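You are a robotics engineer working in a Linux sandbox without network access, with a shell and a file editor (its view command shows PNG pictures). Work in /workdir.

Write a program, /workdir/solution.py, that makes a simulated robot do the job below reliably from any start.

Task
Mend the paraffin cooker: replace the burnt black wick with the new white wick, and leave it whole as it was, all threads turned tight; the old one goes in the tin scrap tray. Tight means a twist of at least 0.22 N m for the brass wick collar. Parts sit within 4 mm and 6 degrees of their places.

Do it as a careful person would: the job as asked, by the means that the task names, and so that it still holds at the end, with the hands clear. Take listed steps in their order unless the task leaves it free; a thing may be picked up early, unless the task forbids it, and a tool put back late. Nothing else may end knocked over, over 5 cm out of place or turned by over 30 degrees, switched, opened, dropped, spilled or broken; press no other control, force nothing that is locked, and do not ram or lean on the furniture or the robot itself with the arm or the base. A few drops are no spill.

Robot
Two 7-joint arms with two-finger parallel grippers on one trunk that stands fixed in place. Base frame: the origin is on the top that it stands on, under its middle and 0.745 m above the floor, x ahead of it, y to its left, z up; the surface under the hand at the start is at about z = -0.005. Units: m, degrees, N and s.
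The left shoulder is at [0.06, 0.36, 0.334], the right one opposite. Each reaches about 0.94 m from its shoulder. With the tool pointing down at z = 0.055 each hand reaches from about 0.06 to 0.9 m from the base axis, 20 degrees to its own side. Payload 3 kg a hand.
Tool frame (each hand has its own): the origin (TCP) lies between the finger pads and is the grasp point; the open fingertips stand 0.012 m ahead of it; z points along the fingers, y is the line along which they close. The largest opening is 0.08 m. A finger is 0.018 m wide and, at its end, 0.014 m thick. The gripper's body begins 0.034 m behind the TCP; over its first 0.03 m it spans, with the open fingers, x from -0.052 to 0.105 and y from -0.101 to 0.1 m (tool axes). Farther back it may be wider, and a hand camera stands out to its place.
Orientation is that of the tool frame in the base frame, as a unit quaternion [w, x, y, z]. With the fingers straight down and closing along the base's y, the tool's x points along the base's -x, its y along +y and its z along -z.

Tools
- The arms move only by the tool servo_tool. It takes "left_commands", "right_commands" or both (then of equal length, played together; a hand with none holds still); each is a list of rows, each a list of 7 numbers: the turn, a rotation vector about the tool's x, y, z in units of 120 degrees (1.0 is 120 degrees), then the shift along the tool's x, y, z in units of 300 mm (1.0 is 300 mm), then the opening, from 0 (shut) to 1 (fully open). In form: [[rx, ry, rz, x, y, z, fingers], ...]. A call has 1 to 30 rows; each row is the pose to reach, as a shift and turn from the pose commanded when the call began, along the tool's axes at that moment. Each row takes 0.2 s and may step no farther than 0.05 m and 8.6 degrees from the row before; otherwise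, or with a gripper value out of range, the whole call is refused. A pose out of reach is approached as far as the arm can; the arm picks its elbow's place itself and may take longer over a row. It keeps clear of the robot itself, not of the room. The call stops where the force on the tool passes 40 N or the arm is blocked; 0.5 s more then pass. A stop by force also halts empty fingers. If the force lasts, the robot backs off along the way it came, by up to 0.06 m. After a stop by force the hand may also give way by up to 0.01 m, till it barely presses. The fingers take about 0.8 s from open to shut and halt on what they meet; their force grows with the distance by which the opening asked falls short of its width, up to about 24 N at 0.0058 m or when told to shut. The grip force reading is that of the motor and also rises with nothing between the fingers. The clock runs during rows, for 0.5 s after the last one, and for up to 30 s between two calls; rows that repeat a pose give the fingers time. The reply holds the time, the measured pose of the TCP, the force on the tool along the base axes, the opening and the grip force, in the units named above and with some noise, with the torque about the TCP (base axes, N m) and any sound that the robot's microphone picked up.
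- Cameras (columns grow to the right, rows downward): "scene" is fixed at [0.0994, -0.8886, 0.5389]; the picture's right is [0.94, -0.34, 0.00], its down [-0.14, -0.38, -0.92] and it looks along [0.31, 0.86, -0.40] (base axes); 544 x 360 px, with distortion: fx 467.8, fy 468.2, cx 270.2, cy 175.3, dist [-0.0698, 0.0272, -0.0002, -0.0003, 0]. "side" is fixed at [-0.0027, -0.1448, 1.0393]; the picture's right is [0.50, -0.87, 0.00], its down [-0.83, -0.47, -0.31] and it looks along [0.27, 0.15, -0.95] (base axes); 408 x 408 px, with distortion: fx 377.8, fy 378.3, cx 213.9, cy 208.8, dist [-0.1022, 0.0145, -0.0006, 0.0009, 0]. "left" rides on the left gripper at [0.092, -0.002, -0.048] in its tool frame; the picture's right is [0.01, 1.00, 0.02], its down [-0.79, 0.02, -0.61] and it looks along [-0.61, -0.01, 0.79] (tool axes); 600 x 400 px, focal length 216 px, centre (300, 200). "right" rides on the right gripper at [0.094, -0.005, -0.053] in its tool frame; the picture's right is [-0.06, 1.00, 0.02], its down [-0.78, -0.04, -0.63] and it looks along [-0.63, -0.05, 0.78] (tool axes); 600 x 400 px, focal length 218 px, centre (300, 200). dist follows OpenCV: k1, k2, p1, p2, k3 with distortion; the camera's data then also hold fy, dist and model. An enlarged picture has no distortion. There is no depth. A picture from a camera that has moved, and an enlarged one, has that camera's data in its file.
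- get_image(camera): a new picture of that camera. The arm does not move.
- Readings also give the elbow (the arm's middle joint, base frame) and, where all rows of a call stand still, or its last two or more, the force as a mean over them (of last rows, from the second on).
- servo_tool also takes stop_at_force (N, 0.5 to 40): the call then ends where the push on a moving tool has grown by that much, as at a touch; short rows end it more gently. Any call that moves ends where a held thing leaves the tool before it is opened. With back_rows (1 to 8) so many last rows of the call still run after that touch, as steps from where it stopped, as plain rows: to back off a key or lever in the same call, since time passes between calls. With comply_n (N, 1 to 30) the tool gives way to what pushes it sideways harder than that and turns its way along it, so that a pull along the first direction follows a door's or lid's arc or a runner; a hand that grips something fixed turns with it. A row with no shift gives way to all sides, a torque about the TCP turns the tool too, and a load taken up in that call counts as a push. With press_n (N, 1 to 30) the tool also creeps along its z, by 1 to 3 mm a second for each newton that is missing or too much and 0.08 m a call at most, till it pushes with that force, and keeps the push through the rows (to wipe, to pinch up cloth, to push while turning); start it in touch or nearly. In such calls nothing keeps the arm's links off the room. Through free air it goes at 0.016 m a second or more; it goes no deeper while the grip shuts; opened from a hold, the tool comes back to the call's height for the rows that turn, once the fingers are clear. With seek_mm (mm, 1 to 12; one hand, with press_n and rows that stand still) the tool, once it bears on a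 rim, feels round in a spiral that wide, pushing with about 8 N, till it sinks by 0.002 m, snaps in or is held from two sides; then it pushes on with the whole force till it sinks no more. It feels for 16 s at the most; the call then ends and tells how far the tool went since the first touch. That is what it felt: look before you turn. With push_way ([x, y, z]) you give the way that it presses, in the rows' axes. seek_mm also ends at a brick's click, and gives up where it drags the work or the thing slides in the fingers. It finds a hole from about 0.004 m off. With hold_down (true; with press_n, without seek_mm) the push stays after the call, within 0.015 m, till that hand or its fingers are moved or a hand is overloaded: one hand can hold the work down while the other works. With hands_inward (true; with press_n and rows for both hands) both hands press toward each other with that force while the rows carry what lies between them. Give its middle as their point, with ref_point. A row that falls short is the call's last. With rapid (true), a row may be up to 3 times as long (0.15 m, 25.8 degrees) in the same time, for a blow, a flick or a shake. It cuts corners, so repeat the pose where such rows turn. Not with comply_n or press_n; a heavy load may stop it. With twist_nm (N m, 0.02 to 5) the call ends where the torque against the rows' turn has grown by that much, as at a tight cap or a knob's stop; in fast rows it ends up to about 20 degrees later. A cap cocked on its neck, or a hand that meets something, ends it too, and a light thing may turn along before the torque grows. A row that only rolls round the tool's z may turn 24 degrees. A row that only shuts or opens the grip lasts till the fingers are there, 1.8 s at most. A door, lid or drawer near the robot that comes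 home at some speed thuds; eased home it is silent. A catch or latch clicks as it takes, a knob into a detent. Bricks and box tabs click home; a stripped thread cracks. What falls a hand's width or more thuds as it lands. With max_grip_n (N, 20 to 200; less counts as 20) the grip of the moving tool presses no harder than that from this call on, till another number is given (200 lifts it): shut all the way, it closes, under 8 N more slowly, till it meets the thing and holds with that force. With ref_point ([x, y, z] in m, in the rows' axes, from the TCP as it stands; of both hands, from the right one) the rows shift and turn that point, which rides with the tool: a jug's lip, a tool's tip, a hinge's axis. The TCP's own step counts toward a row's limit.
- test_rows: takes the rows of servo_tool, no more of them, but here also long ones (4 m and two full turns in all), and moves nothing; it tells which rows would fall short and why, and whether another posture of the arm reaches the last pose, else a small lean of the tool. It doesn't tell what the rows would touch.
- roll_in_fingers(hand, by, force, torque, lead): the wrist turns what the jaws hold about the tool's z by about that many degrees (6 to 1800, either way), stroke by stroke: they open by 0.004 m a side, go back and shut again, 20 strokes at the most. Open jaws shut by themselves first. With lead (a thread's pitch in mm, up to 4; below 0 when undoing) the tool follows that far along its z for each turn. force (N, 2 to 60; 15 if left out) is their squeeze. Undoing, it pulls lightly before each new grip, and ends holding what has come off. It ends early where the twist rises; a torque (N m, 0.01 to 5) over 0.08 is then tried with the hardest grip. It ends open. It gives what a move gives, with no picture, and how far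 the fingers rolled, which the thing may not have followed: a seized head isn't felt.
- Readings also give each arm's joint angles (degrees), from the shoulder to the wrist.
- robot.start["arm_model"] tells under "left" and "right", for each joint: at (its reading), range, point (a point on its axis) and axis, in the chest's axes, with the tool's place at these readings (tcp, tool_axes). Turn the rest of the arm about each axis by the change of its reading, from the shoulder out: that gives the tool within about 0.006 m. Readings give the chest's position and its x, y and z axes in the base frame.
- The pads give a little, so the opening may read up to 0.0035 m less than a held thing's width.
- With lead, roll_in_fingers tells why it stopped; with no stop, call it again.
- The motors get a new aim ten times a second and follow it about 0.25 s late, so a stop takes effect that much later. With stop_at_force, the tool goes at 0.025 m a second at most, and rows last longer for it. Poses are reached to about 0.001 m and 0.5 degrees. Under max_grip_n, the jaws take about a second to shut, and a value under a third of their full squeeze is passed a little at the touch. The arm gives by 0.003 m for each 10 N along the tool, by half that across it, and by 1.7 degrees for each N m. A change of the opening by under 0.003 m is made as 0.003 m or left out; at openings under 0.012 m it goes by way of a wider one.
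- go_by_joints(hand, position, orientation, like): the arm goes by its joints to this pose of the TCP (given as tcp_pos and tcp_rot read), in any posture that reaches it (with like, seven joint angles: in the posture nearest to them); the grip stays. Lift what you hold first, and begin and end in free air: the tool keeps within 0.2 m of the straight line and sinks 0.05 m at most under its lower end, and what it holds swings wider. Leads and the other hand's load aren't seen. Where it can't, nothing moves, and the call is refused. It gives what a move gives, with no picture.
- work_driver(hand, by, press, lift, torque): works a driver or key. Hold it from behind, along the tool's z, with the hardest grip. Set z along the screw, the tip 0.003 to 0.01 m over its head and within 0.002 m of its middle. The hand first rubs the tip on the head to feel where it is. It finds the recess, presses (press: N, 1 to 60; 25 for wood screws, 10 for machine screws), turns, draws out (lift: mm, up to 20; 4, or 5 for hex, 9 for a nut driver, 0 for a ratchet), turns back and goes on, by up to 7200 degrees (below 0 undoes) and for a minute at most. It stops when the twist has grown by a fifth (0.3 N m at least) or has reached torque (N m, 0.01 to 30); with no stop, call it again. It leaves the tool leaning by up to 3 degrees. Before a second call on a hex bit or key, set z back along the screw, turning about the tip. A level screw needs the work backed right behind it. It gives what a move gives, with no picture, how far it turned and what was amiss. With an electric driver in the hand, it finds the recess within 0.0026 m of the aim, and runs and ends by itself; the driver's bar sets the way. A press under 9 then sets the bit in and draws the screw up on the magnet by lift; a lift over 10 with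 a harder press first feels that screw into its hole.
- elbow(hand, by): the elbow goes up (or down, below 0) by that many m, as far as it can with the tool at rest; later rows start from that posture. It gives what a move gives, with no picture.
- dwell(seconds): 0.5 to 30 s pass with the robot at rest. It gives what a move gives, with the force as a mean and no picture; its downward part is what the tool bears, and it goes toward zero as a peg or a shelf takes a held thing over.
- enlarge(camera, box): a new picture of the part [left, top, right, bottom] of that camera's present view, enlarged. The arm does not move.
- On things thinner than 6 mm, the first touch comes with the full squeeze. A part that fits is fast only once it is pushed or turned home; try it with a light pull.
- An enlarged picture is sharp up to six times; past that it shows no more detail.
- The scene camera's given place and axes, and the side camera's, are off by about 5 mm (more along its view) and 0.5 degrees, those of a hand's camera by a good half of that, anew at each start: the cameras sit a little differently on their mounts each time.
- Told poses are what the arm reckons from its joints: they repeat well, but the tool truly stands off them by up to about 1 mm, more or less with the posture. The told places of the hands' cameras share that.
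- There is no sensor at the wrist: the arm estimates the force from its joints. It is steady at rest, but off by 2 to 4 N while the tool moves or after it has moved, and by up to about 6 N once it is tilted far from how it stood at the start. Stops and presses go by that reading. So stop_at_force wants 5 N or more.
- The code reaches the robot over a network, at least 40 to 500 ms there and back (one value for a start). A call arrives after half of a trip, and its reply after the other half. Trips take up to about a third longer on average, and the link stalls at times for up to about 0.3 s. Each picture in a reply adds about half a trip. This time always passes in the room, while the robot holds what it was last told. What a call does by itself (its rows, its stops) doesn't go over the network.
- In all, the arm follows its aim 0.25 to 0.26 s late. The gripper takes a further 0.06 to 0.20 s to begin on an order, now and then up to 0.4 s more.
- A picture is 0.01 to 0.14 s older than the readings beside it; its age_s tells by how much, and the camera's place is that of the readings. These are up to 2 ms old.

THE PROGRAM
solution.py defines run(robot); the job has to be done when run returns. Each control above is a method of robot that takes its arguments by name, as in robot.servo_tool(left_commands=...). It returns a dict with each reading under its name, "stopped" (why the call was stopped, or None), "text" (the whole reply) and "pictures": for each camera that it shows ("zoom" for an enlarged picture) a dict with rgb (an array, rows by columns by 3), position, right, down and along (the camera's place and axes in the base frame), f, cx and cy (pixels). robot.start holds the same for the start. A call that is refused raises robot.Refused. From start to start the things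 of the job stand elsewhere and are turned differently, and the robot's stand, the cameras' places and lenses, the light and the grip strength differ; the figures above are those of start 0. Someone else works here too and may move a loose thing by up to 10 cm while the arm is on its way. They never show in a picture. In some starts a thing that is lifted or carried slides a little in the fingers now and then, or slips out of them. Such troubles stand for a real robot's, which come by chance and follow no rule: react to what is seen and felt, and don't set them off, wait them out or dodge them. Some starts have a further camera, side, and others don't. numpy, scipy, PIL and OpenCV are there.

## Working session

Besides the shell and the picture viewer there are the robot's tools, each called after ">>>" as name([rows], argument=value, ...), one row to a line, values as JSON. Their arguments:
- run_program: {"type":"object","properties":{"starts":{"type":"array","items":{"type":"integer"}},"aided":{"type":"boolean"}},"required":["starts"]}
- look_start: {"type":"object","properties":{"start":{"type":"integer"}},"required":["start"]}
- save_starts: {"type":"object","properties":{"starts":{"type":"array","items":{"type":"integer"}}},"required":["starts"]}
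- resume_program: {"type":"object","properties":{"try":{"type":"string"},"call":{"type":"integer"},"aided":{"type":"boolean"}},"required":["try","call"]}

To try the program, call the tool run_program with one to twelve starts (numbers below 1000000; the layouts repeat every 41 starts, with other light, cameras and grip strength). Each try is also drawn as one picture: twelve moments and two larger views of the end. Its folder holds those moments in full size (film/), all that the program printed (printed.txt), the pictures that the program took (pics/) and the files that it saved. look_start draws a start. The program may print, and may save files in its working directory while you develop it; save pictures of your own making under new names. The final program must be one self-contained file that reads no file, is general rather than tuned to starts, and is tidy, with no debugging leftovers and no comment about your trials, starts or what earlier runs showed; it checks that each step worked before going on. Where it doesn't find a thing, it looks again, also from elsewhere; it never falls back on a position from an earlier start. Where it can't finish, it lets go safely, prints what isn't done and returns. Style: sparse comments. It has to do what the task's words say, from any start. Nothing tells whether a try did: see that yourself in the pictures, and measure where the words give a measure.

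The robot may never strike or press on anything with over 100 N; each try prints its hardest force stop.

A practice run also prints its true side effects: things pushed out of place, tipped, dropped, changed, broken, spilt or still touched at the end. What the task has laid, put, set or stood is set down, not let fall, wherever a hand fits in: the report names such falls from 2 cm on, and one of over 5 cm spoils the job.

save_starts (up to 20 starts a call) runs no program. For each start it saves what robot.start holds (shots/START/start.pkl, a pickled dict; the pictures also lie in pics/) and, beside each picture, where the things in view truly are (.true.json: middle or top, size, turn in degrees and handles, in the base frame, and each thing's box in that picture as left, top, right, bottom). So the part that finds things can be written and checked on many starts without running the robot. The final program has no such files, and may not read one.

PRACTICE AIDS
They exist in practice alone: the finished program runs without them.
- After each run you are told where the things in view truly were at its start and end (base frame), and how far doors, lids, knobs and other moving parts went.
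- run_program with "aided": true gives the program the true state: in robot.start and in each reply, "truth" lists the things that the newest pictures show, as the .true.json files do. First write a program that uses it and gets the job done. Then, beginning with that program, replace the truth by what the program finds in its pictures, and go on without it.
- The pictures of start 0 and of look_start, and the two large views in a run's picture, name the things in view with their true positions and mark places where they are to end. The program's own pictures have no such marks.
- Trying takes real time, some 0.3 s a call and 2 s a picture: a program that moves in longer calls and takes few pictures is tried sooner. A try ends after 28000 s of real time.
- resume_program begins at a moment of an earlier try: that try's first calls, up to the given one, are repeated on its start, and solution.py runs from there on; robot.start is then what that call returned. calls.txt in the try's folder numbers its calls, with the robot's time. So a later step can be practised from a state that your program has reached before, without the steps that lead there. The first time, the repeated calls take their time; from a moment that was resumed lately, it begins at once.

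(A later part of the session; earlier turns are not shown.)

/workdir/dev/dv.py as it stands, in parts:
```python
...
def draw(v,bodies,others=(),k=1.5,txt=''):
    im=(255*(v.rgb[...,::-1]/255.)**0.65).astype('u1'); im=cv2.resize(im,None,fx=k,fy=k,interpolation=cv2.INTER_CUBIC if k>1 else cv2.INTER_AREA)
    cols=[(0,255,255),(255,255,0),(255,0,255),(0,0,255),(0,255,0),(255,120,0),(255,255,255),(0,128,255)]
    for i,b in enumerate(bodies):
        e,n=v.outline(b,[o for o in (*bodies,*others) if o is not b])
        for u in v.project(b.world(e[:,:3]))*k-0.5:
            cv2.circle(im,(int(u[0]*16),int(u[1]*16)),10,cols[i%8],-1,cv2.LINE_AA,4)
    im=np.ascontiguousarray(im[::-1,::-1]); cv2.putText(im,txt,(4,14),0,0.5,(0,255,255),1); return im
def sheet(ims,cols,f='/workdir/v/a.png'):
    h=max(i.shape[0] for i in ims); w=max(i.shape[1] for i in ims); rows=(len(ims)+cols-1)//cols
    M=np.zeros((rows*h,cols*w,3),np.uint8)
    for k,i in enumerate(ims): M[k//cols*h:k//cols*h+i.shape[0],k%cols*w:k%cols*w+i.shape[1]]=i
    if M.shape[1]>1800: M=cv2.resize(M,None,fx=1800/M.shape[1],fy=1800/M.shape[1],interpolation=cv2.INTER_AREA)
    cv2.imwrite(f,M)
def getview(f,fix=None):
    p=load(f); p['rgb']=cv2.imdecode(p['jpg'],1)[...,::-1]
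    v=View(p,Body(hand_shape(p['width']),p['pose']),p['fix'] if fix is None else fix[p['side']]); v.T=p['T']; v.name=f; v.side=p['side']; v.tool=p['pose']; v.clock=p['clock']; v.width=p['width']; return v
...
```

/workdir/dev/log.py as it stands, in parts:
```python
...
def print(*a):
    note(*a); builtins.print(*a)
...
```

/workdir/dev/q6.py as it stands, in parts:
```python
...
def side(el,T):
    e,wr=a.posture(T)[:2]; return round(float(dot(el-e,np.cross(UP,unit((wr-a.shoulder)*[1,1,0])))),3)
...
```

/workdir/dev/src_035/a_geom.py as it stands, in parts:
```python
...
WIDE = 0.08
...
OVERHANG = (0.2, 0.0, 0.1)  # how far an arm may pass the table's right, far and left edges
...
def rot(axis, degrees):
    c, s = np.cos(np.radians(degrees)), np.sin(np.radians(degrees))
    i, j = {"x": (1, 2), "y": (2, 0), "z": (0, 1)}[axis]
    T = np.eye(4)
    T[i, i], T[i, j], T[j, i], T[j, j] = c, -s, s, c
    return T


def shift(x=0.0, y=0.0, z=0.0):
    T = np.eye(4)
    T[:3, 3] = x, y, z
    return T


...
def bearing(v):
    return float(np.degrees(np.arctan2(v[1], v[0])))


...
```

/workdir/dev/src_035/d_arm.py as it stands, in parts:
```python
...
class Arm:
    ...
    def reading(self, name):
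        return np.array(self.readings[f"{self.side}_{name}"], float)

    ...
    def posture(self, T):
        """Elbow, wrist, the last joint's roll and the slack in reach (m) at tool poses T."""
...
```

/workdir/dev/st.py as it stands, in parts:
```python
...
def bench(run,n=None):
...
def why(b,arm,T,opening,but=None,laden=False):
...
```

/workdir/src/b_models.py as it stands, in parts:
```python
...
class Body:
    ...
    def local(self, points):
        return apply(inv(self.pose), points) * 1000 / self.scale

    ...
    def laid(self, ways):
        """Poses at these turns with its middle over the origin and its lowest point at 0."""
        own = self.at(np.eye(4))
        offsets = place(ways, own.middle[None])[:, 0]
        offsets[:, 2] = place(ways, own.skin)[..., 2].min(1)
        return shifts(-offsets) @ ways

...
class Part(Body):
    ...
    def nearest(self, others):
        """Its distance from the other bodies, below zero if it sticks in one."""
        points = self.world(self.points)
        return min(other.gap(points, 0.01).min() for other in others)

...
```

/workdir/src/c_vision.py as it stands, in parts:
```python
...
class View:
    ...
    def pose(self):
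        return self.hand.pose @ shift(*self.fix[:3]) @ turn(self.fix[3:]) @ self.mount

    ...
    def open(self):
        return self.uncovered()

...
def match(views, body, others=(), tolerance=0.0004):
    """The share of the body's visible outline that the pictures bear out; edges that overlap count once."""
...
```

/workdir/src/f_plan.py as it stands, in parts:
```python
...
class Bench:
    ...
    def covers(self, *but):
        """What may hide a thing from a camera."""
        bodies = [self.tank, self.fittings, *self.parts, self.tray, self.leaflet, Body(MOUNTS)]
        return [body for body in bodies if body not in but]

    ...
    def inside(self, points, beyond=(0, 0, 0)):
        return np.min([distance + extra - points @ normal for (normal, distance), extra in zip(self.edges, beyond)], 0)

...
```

```bash
cd /workdir && grep -B4 -A1 'Again casing' runs/041_start169/log.txt | head -8 | sed 's/  */ /g' | cut -c1-130; grep '^search casing' runs/041_start169/log.txt | head -12 | cut -c1-150
```

```text
 292.2 r n16 [ 276.6 -279. 233.5] yaw 100.5 lean 0.2 35.1 F [ 0.6 2.5 -0.6] tz 0.07 w 5.8 24 el 0.00 sl 0.00 
 296.0 r n16 [ 399.1 -371.3 217.4] yaw 88.0 lean -0.2 34.9 F [ 1.3 2. -1.2] tz 0.05 w 5.8 23 el 0.03 sl 0.07 
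 ! heard: thud | stopped in row 11 (right hand): the held thing left the tool
 300.1 r n16 [ 525.8 -500.2 207.5] yaw 79.4 lean -0.0 35.0 F [ 0.7 2.7 -1.4] tz 0.08 w 0.0 18 el 0.00 sl 0.10 
Again casing Lost [] carry/lower/go/move/play/send 300
 301.4 r n 1 [ 525.7 -500.1 207.3] yaw 79.4 lean 0.0 35.1 F [ 1.8 2. -1.2] tz 0.02 w 22.1 0 el 0.00 sl 0.10 
search casing [28] [(np.float64(0.04), [488, -422, 32], 0), (0, [621, -383, 31], 180), (0, [555, -349, 31], 0)] 83
search casing [28] [(np.float64(0.19), [619, -385, 32], 180), (np.float64(0.04), [488, -422, 32], 0), (np.float64(0.04), [339, -434, 61], 91)] 93
search casing [28] [(np.float64(0.19), [619, -385, 32], 180), (np.float64(0.04), [488, -422, 32], 0), (np.float64(0.04), [339, -434, 61], 91)] 93
search casing [28] [(np.float64(0.19), [619, -385, 32], 180), (np.float64(0.04), [488, -422, 32], 0), (np.float64(0.04), [339, -434, 61], 91)] 109
search casing [31] [(np.float64(0.13), [674, -821, 31], 0), (np.float64(0.08), [442, -302, 31], 0), (0, [562, -334, 31], 180)] 120
search casing [31] [(np.float64(0.29), [450, -281, 55], 94), (np.float64(0.27), [667, -854, 61], 89), (np.float64(0.13), [674, -821, 31], 0)] 130
search casing [31] [(np.float64(0.29), [450, -281, 55], 94), (np.float64(0.27), [667, -854, 61], 89), (np.float64(0.22), [299, -277, 84], 177)] 137
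search casing [31] [(np.float64(0.29), [450, -281, 55], 94), (np.float64(0.27), [667, -854, 61], 89), (np.float64(0.22), [299, -277, 84], 177)] 155
search casing [34] [(0, [400, -288, 31], 0), (0, [432, -276, 31], 180), (0, [405, -262, 31], 0)] 169
search casing [34] [(np.float64(0.11), [410, -259, 57], 89), (np.float64(0.04), [405, -269, 36], 90), (np.float64(0.02), [452, -238, 36], 90)] 179
search casing [34] [(np.float64(0.11), [410, -259, 57], 89), (np.float64(0.04), [405, -269, 36], 90), (np.float64(0.02), [452, -238, 36], 90)] 179
search casing [34] [(np.float64(0.11), [410, -259, 57], 89), (np.float64(0.08), [445, -247, 43], 90), (np.float64(0.04), [405, -269, 36], 90)] 190
```

```bash
cd /workdir/dev; export OMP_NUM_THREADS=1; cat > t24.py <<'E'
from tp import *
run='041_start169'
b=bench(run,36); p=b.casing; vs=[getview('/workdir/runs/%s/v%03d.pkl'%(run,k)) for k in (28,29,30,31,32,33)]
p.pose=shift(.561,-.338,b.level)@p.laid((rot('z',82)@rot('x',180))[None])[0]
print(p.nearest([b.leaflet]),b.leaflet.local(p.middle),b.leaflet.scale,b.leaflet.middle,bearing(b.leaflet.pose[:,0]),match(vs,p,b.covers(p),0.002))
sheet([draw(v,[p,b.leaflet],[],1.0) for v in vs],3)
E
python3 t24.py; grep -B8 -A3 'leant' ../runs/041_start172/log.txt | sed 's/  */ /g' | cut -c1-130 | head -24
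```

```text
-0.018369355034548025 [205.4532  84.1397  31.2618] 1.0230259525779364 [ 0.5016 -0.1188  0.1345] -97.0969920598696 0.6026609616082734
 986.6 l n 1 [ 228.8 -178. 63.6] yaw -17.8 lean -0.2 -0.3 F [1.8 1.4 2. ] tz 0.03 w 65.3 0 el 0.02 sl 0.05 
 988.4 l n 6 [ 229.1 -178.2 112.9] yaw -17.8 lean -0.1 -0.3 F [ 1.8 -0.3 2.2] tz -0.36 w 65.3 0 el 0.02 sl 0.05 
 989.3 l n 1 [ 229.2 -178.3 112.9] yaw -17.9 lean 0.2 0.1 F [ 0.9 -0.1 1.8] tz -0.20 w 80.0 0 el 0.02 sl 0.05 
== inner sleeve tank right 28 [ 0.228 -0.177] 0 -> 0 114
 992.8 l n 9 [332.1 -56.7 233.8] yaw -15.7 lean 0.1 0.1 F [1.7 1.1 0. ] tz -0.23 w 80.0 0 el 0.00 sl 0.07 
 995.1 l n 9 [384.6 74.5 354.1] yaw -14.0 lean -0.1 0.1 F [2. 0.2 0.5] tz -0.22 w 80.0 0 el 0.01 sl 0.08 
 997.7 l n 9 [389.6 201. 473.8] yaw -11.9 lean -0.1 0.0 F [ 1.7 -0.8 0.1] tz -0.33 w 80.0 0 el 0.04 sl 0.09 
 ! left hand out of reach, approached as far as the arm can: row 1
 ! the left forearm leant on something, up to 24 N
 1000.9 l n 9 [354.7 306.5 593.2] yaw -9.9 lean -0.2 0.0 F [1.4 0.1 1.4] tz -0.21 w 80.0 0 el 0.09 sl 0.11 
 ! left hand out of reach, approached as far as the arm can: row 1 | the left forearm leant on something, up to 21 N
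 1006.0 r n17 [ 345.4 -475. 93.3] yaw -14.9 lean -0.1 28.0 F [-0.6 1.2 -0.8] tz 0.23 w 80.0 0 el 0.00 sl 0.10 
 see v86 inner sleeve m 0.83 moved [ 0. -0.] 0.0 err [ 0.5 -0.5] z 0.1 tilt 0
 1007.4 r n 1 [ 345.2 -475.1 94.1] yaw -14.9 lean -0.1 27.9 F [ 0.4 0.1 -0.7] tz 0.21 w 51.8 0 el 0.00 sl 0.10 
```

View /workdir/v/a.png

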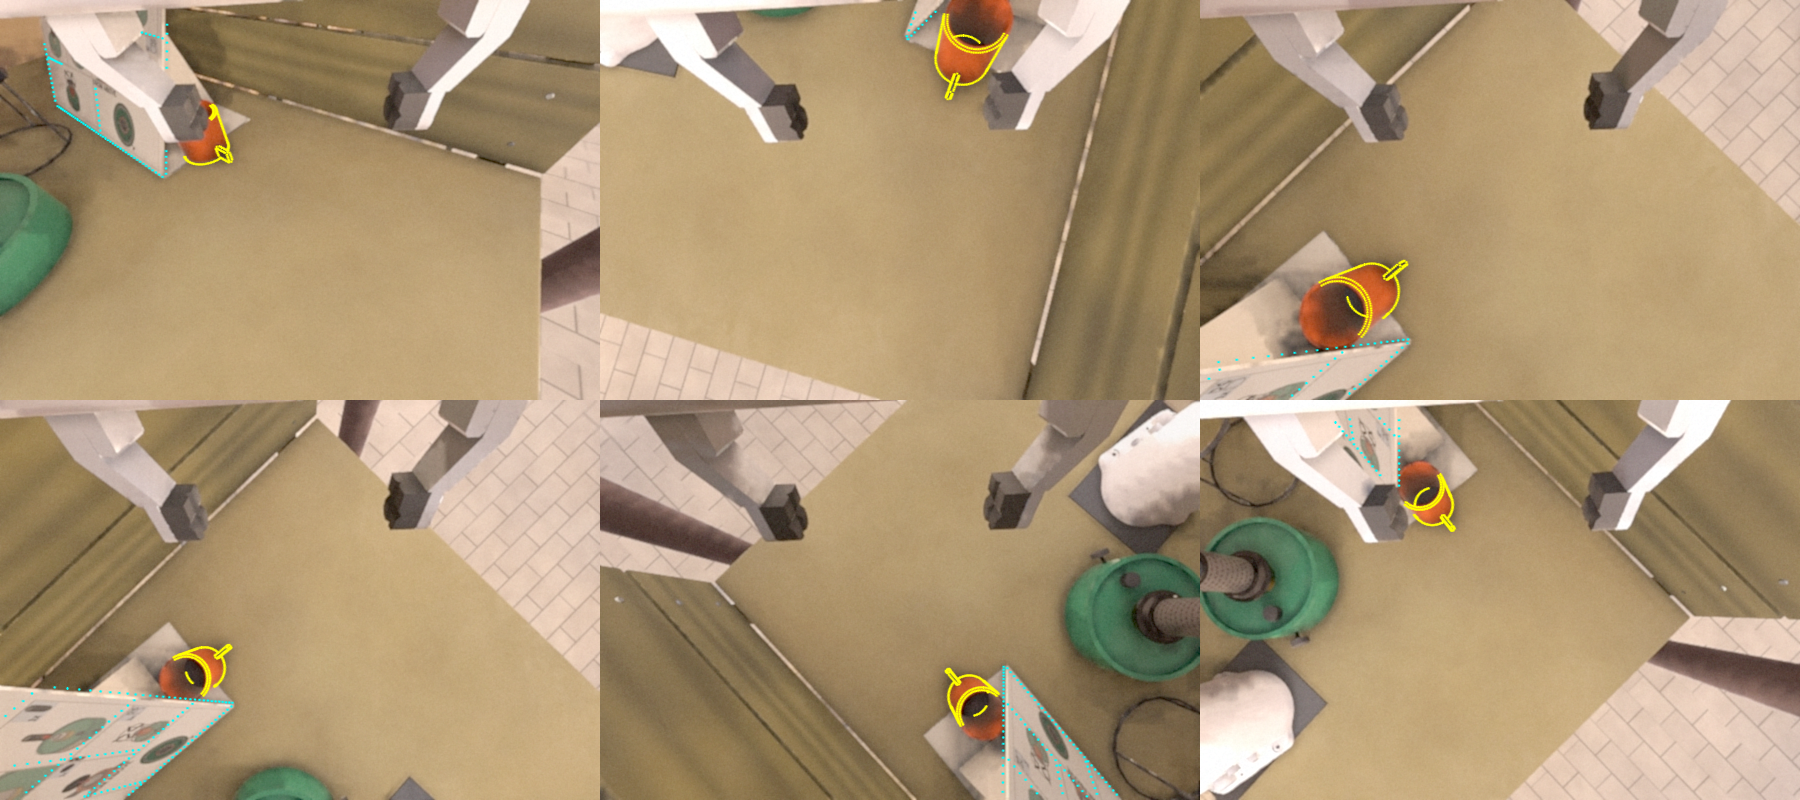

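```bash
cd /workdir/dev; export OMP_NUM_THREADS=1; cat > t25.py <<'E'
from tp import *
ims=[]
for run,ns in (('041_start172',(19,86)),('034_start134',(30,))):
  for n in ns:
    while not glob.glob('/workdir/runs/%s/s%03d.pkl'%(run,n)): n+=1
    b=bench(run,n); a=b.arms[0]
    print(run,n,[(round(bearing(e[0])),round(e[1],2)) for e in b.edges],b.inside(a.shoulder,OVERHANG),a.shoulder,a.pose[:3,3],a.reading('joint angles'),a.reading('elbow'),a.posture(a.pose)[:2],why(b,a,a.pose,WIDE))
  fs=sorted(glob.glob('/workdir/runs/%s/film/*'%run)); print(len(fs),fs[-3:])
  ims+=[cv2.resize(cv2.imread(f),(600,400)) for f in (fs[9],)]+[np.ascontiguousarray(getview('/workdir/runs/%s/v%03d.pkl'%(run,k)).rgb[::-1,::-1,::-1]) for k in (3,5)]
sheet(ims,3)
E
python3 t25.py; grep -A1 'leant' ../runs/034_start134/log.txt | grep ' l n' | sed 's/  */ /g' | cut -c1-130 | head -5
```

```text
041_start172 19 [(-95, np.float64(0.86)), (-5, np.float64(0.77)), (85, np.float64(0.42))] 0.15622121299766384 [0.0601 0.3599 0.3339] [0.3558 0.3068 0.5948] [ 23.5 -40.6  -7.2 116.   -5.2 104.3   6.9] [-0.0669  0.4271  0.6271] (array([-0.0776,  0.3855,  0.6289]), array([0.2691, 0.3211, 0.8019])) wallL 33 HANDL0 45 PADSL0 45
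041_start172 86 [(-95, np.float64(0.86)), (-5, np.float64(0.77)), (85, np.float64(0.42))] 0.15622121299766384 [0.0601 0.3599 0.3339] [0.3546 0.3074 0.594 ] [ 25.1 -41.1  -8.1 116.4  -5.7 104.3   7.7] [-0.0671  0.4321  0.6261] (array([-0.0796,  0.3853,  0.628 ]), array([0.2675, 0.3222, 0.8009])) wallL 32 HANDL0 45 PADSL0 45
12 ['/workdir/runs/041_start172/film/09_1031s.png', '/workdir/runs/041_start172/film/10_1145s.png', '/workdir/runs/041_start172/film/11_1293s.png']
034_start134 30 [(-95, np.float64(0.87)), (-5, np.float64(0.6)), (85, np.float64(0.41))] 0.1475472965812215 [0.0602 0.3599 0.334 ] [0.3551 0.3071 0.5936] [ 21.  -40.7  -5.9 116.4  -4.2 104.    5.4] [-0.071  0.419  0.627] (array([-0.0793,  0.3853,  0.6282]), array([0.268 , 0.322 , 0.8005])) wallL 24 HANDL0 45 PADSL0 45
12 ['/workdir/runs/034_start134/film/09_1107s.png', '/workdir/runs/034_start134/film/10_1306s.png', '/workdir/runs/034_start134/film/11_1488s.png']
 1168.7 l n10 [395. 238.4 522.2] yaw -11.9 lean -0.0 -0.2 F [-0.4 -2.4 0.2] tz 0.00 w 80.0 0 el 0.05 sl 0.10 
```

View /workdir/v/a.png

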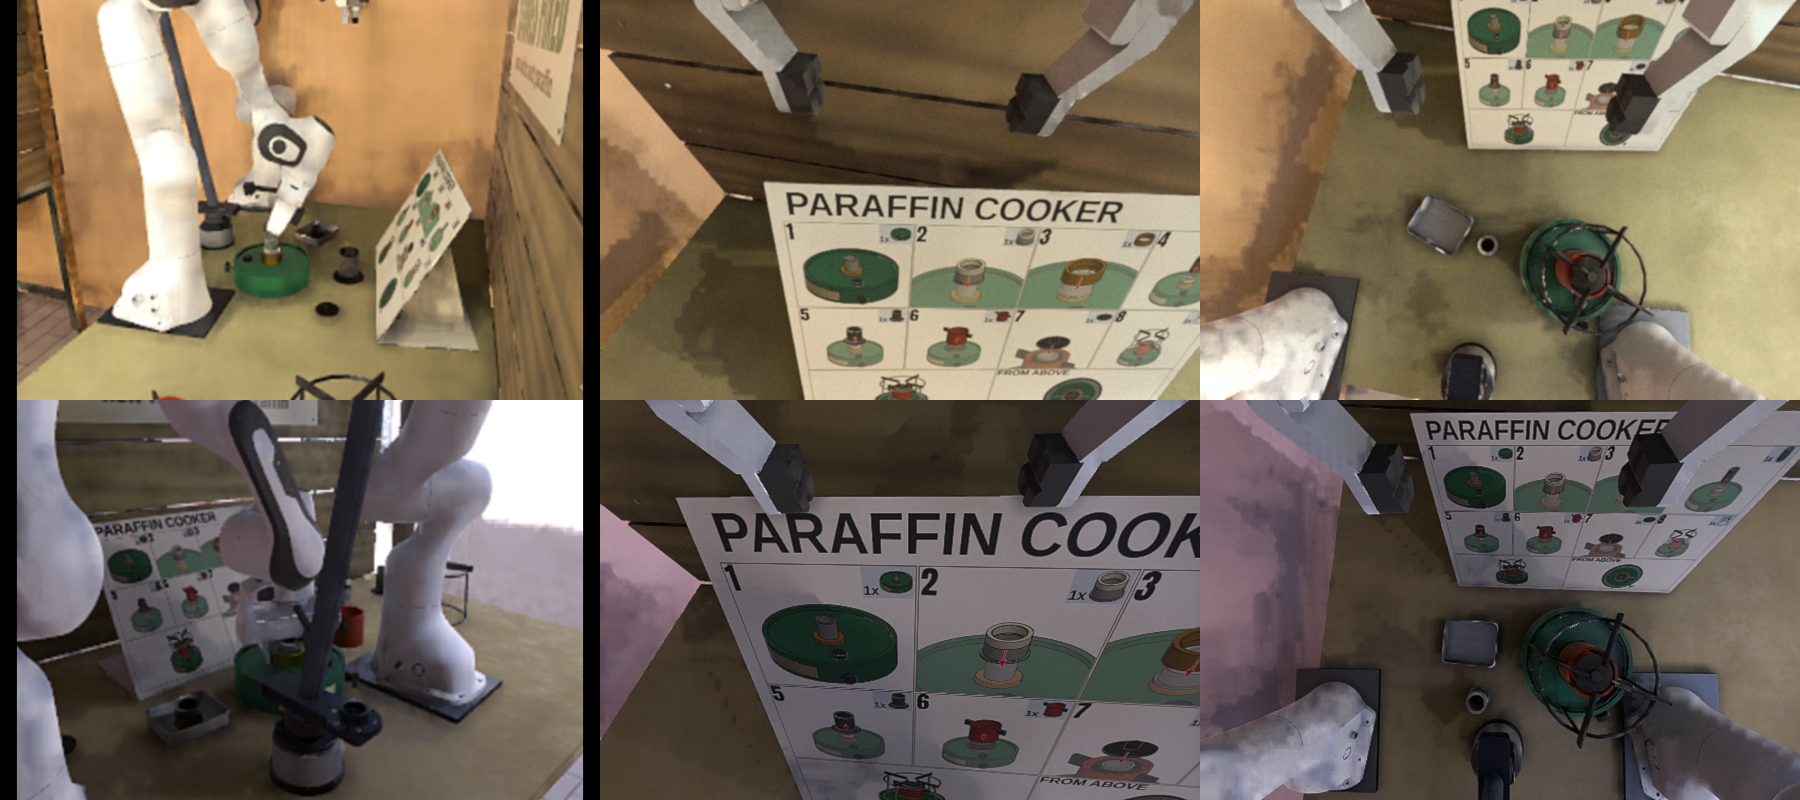

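```bash
cd /workdir/dev; export OMP_NUM_THREADS=1; cat > t26.py <<'E'
from tp import *
import re
rows=[]
for d in sorted(glob.glob('/workdir/runs/'+sys.argv[1])):
    run=d.split('/')[-1]; b=bench(run)
    el={'l':[],'r':[]}
    for l in open(d+'/log.txt'):
        m=re.match(r' +[\d.]+ ([lr]) n.* el ([\d.]+)',l)
        if m: el[m[1]].append(float(m[2]))
    for a in b.arms: rows.append((round(float(b.inside(a.shoulder,OVERHANG)),2),a.side[0],max(el[a.side[0]])))
print(sorted(rows))
E
python3 t26.py '0[34][681]_start1??'; grep -B7 -A3 'passed its limit' ../runs/041_start170/log.txt | grep -v '! head pan, tilt: [^|]*$' | sed 's/  */ /g; s/head pan.*|//' | cut -c1-150
```

```text
[(0.16, 'l', 0.15), (0.18, 'l', 0.15), (0.18, 'l', 0.15), (0.2, 'l', 0.16), (0.21, 'l', 0.17), (0.21, 'l', 0.17), (0.21, 'l', 0.17), (0.22, 'l', 0.15), (0.22, 'l', 0.17), (0.23, 'l', 0.17), (0.24, 'l', 0.07), (0.24, 'l', 0.15), (0.24, 'l', 0.15), (0.24, 'l', 0.17), (0.24, 'r', 0.17), (0.25, 'l', 0.15), (0.25, 'l', 0.16), (0.25, 'l', 0.16), (0.26, 'l', 0.16), (0.26, 'l', 0.16), (0.26, 'l', 0.17), (0.27, 'l', 0.17), (0.27, 'l', 0.17), (0.27, 'l', 0.17), (0.29, 'l', 0.17), (0.3, 'l', 0.17), (0.31, 'l', 0.16), (0.32, 'l', 0.16), (0.32, 'l', 0.17), (0.33, 'l', 0.17), (0.34, 'l', 0.16), (0.34, 'l', 0.17), (0.34, 'l', 0.18), (0.36, 'l', 0.16), (0.36, 'l', 0.2), (0.39, 'l', 0.18), (0.48, 'r', 0.16), (0.51, 'r', 0.14), (0.51, 'r', 0.15), (0.52, 'r', 0.13), (0.53, 'r', 0.13), (0.53, 'r', 0.14), (0.54, 'r', 0.15), (0.54, 'r', 0.22), (0.55, 'r', 0.11), (0.55, 'r', 0.12), (0.55, 'r', 0.17), (0.57, 'r', 0.13), (0.57, 'r', 0.14), (0.57, 'r', 0.15), (0.58, 'r', 0.14), (0.59, 'r', 0.12), (0.6, 'r', 0.09), (0.6, 'r', 0.13), (0.6, 'r', 0.14), (0.6, 'r', 0.14), (0.6, 'r', 0.14), (0.61, 'r', 0.12), (0.61, 'r', 0.17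), (0.61, 'r', 0.17), (0.62, 'l', 0.17), (0.62, 'r', 0.09), (0.62, 'r', 0.15), (0.63, 'r', 0.61), (0.64, 'r', 0.11), (0.64, 'r', 0.17), (0.65, 'r', 0.13), (0.65, 'r', 0.17), (0.66, 'r', 0.12), (0.66, 'r', 0.17), (0.67, 'r', 0.11), (0.68, 'r', 0.17)]
 1125.5 l n 1 [209.6 -81.4 62. ] yaw -16.6 lean -0.1 0.1 F [ 1. 0.2 -1.2] tz -0.16 w 64.6 0 el 0.04 sl 0.04 
 1127.0 l n 3 [209.9 -81. 58.1] yaw -16.0 lean 0.0 0.1 F [1.1 1. 0.8] tz -0.07 w 64.6 0 el 0.04 sl 0.03 stop_at_force=10
 ! left hand out of reach, approached as far as the arm can: row 1 | head pan, tilt: [-0.7, 67.7]
 1130.2 l n 1 [209.9 -81. 58. ] yaw -16.1 lean 0.0 0.1 F [1.1 0.9 0.9] tz -0.08 w 53.6 44 el 0.04 sl 0.03 
 !  stopped in row 10 (left hand): the force on the tool passed its limit at 40 N (the readings are from after the stop)
 1132.9 l n11 [209.6 -82.5 57.7] yaw -25.0 lean -0.1 0.0 F [ 0.2 -1.1 -0.4] tz -0.11 w 53.6 44 el 0.04 sl 0.04 
 !  stopped in row 1 (left hand): the force on the tool passed its limit at 40 N (the readings are from after the stop)
 1133.8 l n 1 [209.4 -81.7 57.8] yaw -25.0 lean -0.1 0.0 F [ 1.6 -2.2 -1.5] tz -0.16 w 53.6 43 el 0.04 sl 0.03 
stroke 12.0 15.29 None
```

```bash
cd /workdir && cat mk.sh && wc -l src/*.py && grep -n "cramped" src/*.py
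```

```text
#!/bin/bash
cd /workdir
if [ "$1" = final ]; then cat src/*.py | grep -v '#dev' > solution.py; else cat src/*.py dev/log.py "$@" > solution.py; fi
python3 -m py_compile solution.py && wc -l solution.py; python3 dev/chk.py
  140 src/a_geom.py
  365 src/b_models.py
  223 src/c_vision.py
  203 src/d_arm.py
  169 src/e_find.py
  310 src/f_plan.py
  576 src/g_job.py
 1986 total
src/d_arm.py:26:        self.aim, self.opening, self.fix, self.cramped = self.pose, WIDE, np.zeros(6), False
src/d_arm.py:149:        if norm(self.posture(self.pose)[0] - self.reading("elbow")) > (0.025 if self.cramped else 0.06):
src/g_job.py:7:        legs, rows = self.detour(goal), 7 if self.arm.cramped else 18
src/g_job.py:99:            arm.cramped = self.inside(arm.shoulder, OVERHANG) < 0.36
```

```bash
cd /workdir && cat src/d_arm.py
```

```text
# ---------------------------------------------------------------- arms

def facing(yaw, pitch=0.0):
    """Fingers down with the camera looking toward yaw; pitch raises the camera's side."""
    return rot("z", yaw) @ rot("y", 180 + pitch)


def eased(length):
    """Shares of a way of so many full-speed rows, starting and ending gently."""
    for n in itertools.count(1):
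        speeds = np.minimum(np.minimum(np.arange(n), np.arange(n)[::-1]) * 0.4 + 0.2, 1)
        if speeds.sum() >= length:
            return np.cumsum(speeds) / speeds.sum()


class Arm:
    UPPER, FORE, CROOK, WRIST, HAND = 0.3266, 0.3928, 0.2116, 0.088, 0.207
    GIVE = 0.0003  # metres a newton, along the tool

    def __init__(self, robot, side, readings):
        self.robot, self.side, self.readings = robot, side, readings
        model = readings["arm_model"][side]
        self.shoulder = np.add(readings["chest position"], model["point"][0])
        self.sense = np.sign(model["axis"][0][2])
        self.mid_roll = np.mean(model["range"][6]) * np.sign(np.dot(model["axis"][6], model["tool_axes"][2]))
        self.aim, self.opening, self.fix, self.cramped = self.pose, WIDE, np.zeros(6), False
        self.lens = self.call("get_image", camera=side)["pictures"][side]
        self.mount = self.view(self.lens).mount

    def call(self, name, **arguments):
        try:
            reply = getattr(self.robot, name)(**arguments)
        except self.robot.Refused as refusal:
            note('REFUSED', refusal)  #dev
            raise Again from refusal
        self.readings.update(reply)
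        return reply

    def reading(self, name):
        return np.array(self.readings[f"{self.side}_{name}"], float)

    @property
    def pose(self):
        T = shift(*self.reading("tcp_pos"))
        T[:3, :3] = Rotation.from_quat(np.roll(self.reading("tcp_rot"), -1)).as_matrix()
        return T

    @property
    def width(self):
        return float(self.reading("width"))

    @property
    def yaw(self):
        return self.polar(self.pose)[3]

    def posture(self, T):
        """Elbow, wrist, the last joint's roll and the slack in reach (m) at tool poses T."""
        z = T[..., :3, 2]
        flange = T[..., :3, 3] - self.HAND * z - self.shoulder
        hinge = unit(np.cross(UP, flange))
        for _ in range(5):
            out = unit(np.cross(z, hinge))
            wrist = flange - self.WRIST * out
            far, level = norm(wrist), unit(wrist * [1, 1, 0])
            fold = np.clip((self.UPPER ** 2 + far ** 2 - self.FORE ** 2) / (2 * self.UPPER * far), -1, 1)
            rise = (np.arcsin(wrist[..., 2] / far) + np.arccos(fold))[..., None]
            elbow = self.UPPER * (level * np.cos(rise) + UP * np.sin(rise))
            side, line = np.cross(UP, level), unit(wrist - elbow)
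            fore = line * np.cos(self.CROOK) + np.cross(side, line) * np.sin(self.CROOK)
            hinge = unit(np.cross(fore, z) + 1e-6 * side)
            hinge *= np.sign(dot(hinge, side))[..., None]
        bend = np.degrees(np.arctan2(dot(np.cross(fore, z), side), dot(fore, z)))
        roll = wrap(np.degrees(np.arctan2(dot(T[..., :3, 1], out), -dot(T[..., :3, 0], out))) - self.mid_roll)
        slack = np.min([far - 0.225, 0.7 - far, (bend - 4) / 400, (150 - bend) / 400,
                        (152 - abs(roll)) / 1000, level[..., 0] + 0.5], 0)
        return elbow + self.shoulder, wrist + self.shoulder, roll, slack

    def links(self, poses):
        """Centres and radii of balls that cover the forearm, which bulges to its left, and the wrist."""
        elbow, wrist = self.posture(poses)[:2]
        flange, along = place(poses, np.outer([-0.13, -0.23, -self.HAND], UP)), poses[:, :3, 2]
        fore = np.linspace(elbow, wrist, 5, axis=1)
        bulge = fore[:, 3:] + 0.05 * unit(np.cross(flange[:, 2] - wrist, along))[:, None]
        return np.concatenate([fore, bulge, flange[:, :2]], 1), np.array([0.085] * 7 + [0.055, 0.06])

    def polar(self, T):
        """Radius and bearing from the shoulder, height, unwound yaw and the tool's lean."""
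        p = T[:3, 3] - self.shoulder
        upright = T @ rot("y", 180)
        yaw = bearing([upright[0, 0] + upright[1, 1], upright[1, 0] - upright[0, 1]])
        near = bearing(p) - self.posture(T)[2] - self.mid_roll
        return np.array([norm(p[:2]), bearing(p), p[2], near + wrap(yaw - near),
                         *turn_of(inv(facing(yaw)) @ T)[:2]])

    def between(self, a, b, shares, bulge=0.0):
        """Poses on the way from a to b, swinging round the shoulder."""
        qa, qb, poses = self.polar(a), self.polar(b), []
        for t in shares:
            r, angle, z, yaw, *lean = qa + t * (qb - qa)
            place = self.shoulder + (r + bulge * np.sin(np.pi * t)) * way(angle) + z * UP
            poses.append(shift(*place) @ facing(yaw) @ turn([*lean, 0]))
        return np.array(poses)

    def bodies(self, T):
        joints = 1000 * np.array([self.shoulder, *self.posture(T)[:2], *apply(T, np.outer([-0.22, -0.12], UP))])
        x, y, z = joints[0]
        links = Shape([(0, 135, z - 75, z + 70, x, y)], rods=list(zip(joints, joints[1:], (100, 90, 70, 55))), pace=9)
        return [Body(links), Body(HAND, T), Body(PADS, T)]

    def send(self, steps, **options):
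        """Play rows of turns (degrees) and shifts (m). Returns why it stopped, if it did."""
        rows = [[*map(float, np.r_[s[:3] / 120, s[3:] / 0.3]), float(self.opening / WIDE)] for s in steps]
        stopped = self.call("servo_tool", **{f"{self.side}_commands": rows}, **options)["stopped"]
        miss = inv(self.pose) @ self.aim @ shift(*steps[-1][3:]) @ turn(steps[-1][:3])
        share = 0 if stopped or apart(miss, np.eye(4)) > 0.003 else 0.6
        self.aim = self.pose @ shift(*share * miss[:3, 3]) @ turn(share * turn_of(miss))
        if self.opening == 0 and (self.width < 0.001 or "left the tool" in (stopped or "")):
            raise Lost
        return stopped

    def play(self, poses, **options):
        steps = inv(self.aim) @ poses
        stopped = self.send(np.hstack([turn_of(steps), steps[:, :3, 3]]), **options)
        return stopped or ("out of reach" if apart(self.pose, poses[-1]) > 0.008 else None)

    def move(self, goal, pace=0.036, bulge=0.0, rows=None, **options):
        """Go to goal at pace metres a row. Returns why it stopped, if it did.

        With rows, the way is through free air: after so many the elbow is set right, and a stop is backed away from.
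        """
        start = self.aim
        if apart(self.pose, goal) < (0.003 if rows else 0.001):
            return None
        probe = self.between(start, goal, np.linspace(0, 1, 13), bulge)
        steps = inv(probe[:-1]) @ probe[1:]
        length = 12 * max(norm(steps[:, :3, 3]).max() / pace, norm(turn_of(steps)).max() / 7.6)
        legs = int(length // (rows or 27)) + 1
        for leg in range(legs):
            poses = self.between(start, goal, (leg + eased(length / legs)) / legs, bulge)
            stopped = self.play(poses, **options)
            if stopped and rows:
                self.move(poses[max(np.argmin([apart(self.pose, T) for T in poses]) - 3, 0)], pace)
            if rows and length > 3:
                self.square_up()
            if stopped:
                return stopped

    def raise_elbow(self):
        if norm(self.posture(self.pose)[0] - self.reading("elbow")) > (0.025 if self.cramped else 0.06):
            self.call("elbow", hand=self.side, by=0.3)

    def square_up(self):
        """The elbow drifts aside as the hand turns; bring it back to where posture() has it."""
        self.raise_elbow()
        like = self.reading("joint angles")
        if abs(like[2]) > 12:
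            like[0], like[2] = self.sense * self.polar(self.pose)[1], 0
            with contextlib.suppress(Again):
                self.call("go_by_joints", hand=self.side, position=self.reading("tcp_pos").tolist(),
                          orientation=self.reading("tcp_rot").tolist(), like=like.tolist())
            self.aim = self.pose

    def roll(self, degrees, pace, rise=0.0, push=0.0, **options):
        """Turn clockwise about the fingers' axis at pace degrees a row, bearing down with push newtons."""
        shares = np.linspace(0, 1, int(abs(degrees) / pace) + 2)[1:]
        steps = np.outer(np.r_[0, 0, shares, 1, 1] if push else shares, [0, 0, degrees, 0, 0, -rise])
        steps[:-1, 5] += push * self.GIVE
        stopped = self.send(steps, **options)
        if stopped and push:
            self.ease()
        return stopped

    def ease(self):
        """Stop bearing down."""
        self.play(shift(z=max(self.reading("ft_force")[2], 0) * self.GIVE) @ self.aim[None])

    def feel_way_in(self):
        self.send(np.zeros((4, 6)), press_n=7, seek_mm=3, push_way=(-self.aim[2, :3]).tolist())
        self.ease()

    def jaws(self, opening):
        self.opening = min(opening, WIDE)
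        if self.send(np.zeros((1, 6))):
            self.send(np.zeros((1, 6)))

    def view(self, picture):
        return View(picture, Body(hand_shape(self.width), self.pose), self.fix)

    def look(self, points=None):
        """A picture, enlarged to frame the points."""
        if points is not None:
            size = np.array(self.lens["rgb"].shape[1::-1])
            q = apply(inv(self.pose @ self.mount), points)
            uv = [self.lens["cx"], self.lens["cy"]] + self.lens["f"] * q[:, :2] / np.maximum(q[:, 2:], 0.01)
            lo, hi = np.clip(uv.min(0) - 12, 0, size), np.clip(uv.max(0) + 12, 0, size)
            extent = size * max(((hi - lo) / size).max(), 0.2)
            if extent[0] < 0.95 * size[0]:
                lo = np.clip((lo + hi - extent) / 2, 0, size - extent)
                box = [int(v) for v in (*lo, *(lo + extent))]
                return self.view(self.call("enlarge", camera=self.side, box=box)["pictures"]["zoom"])
        return self.view(self.call("get_image", camera=self.side)["pictures"][self.side])
```

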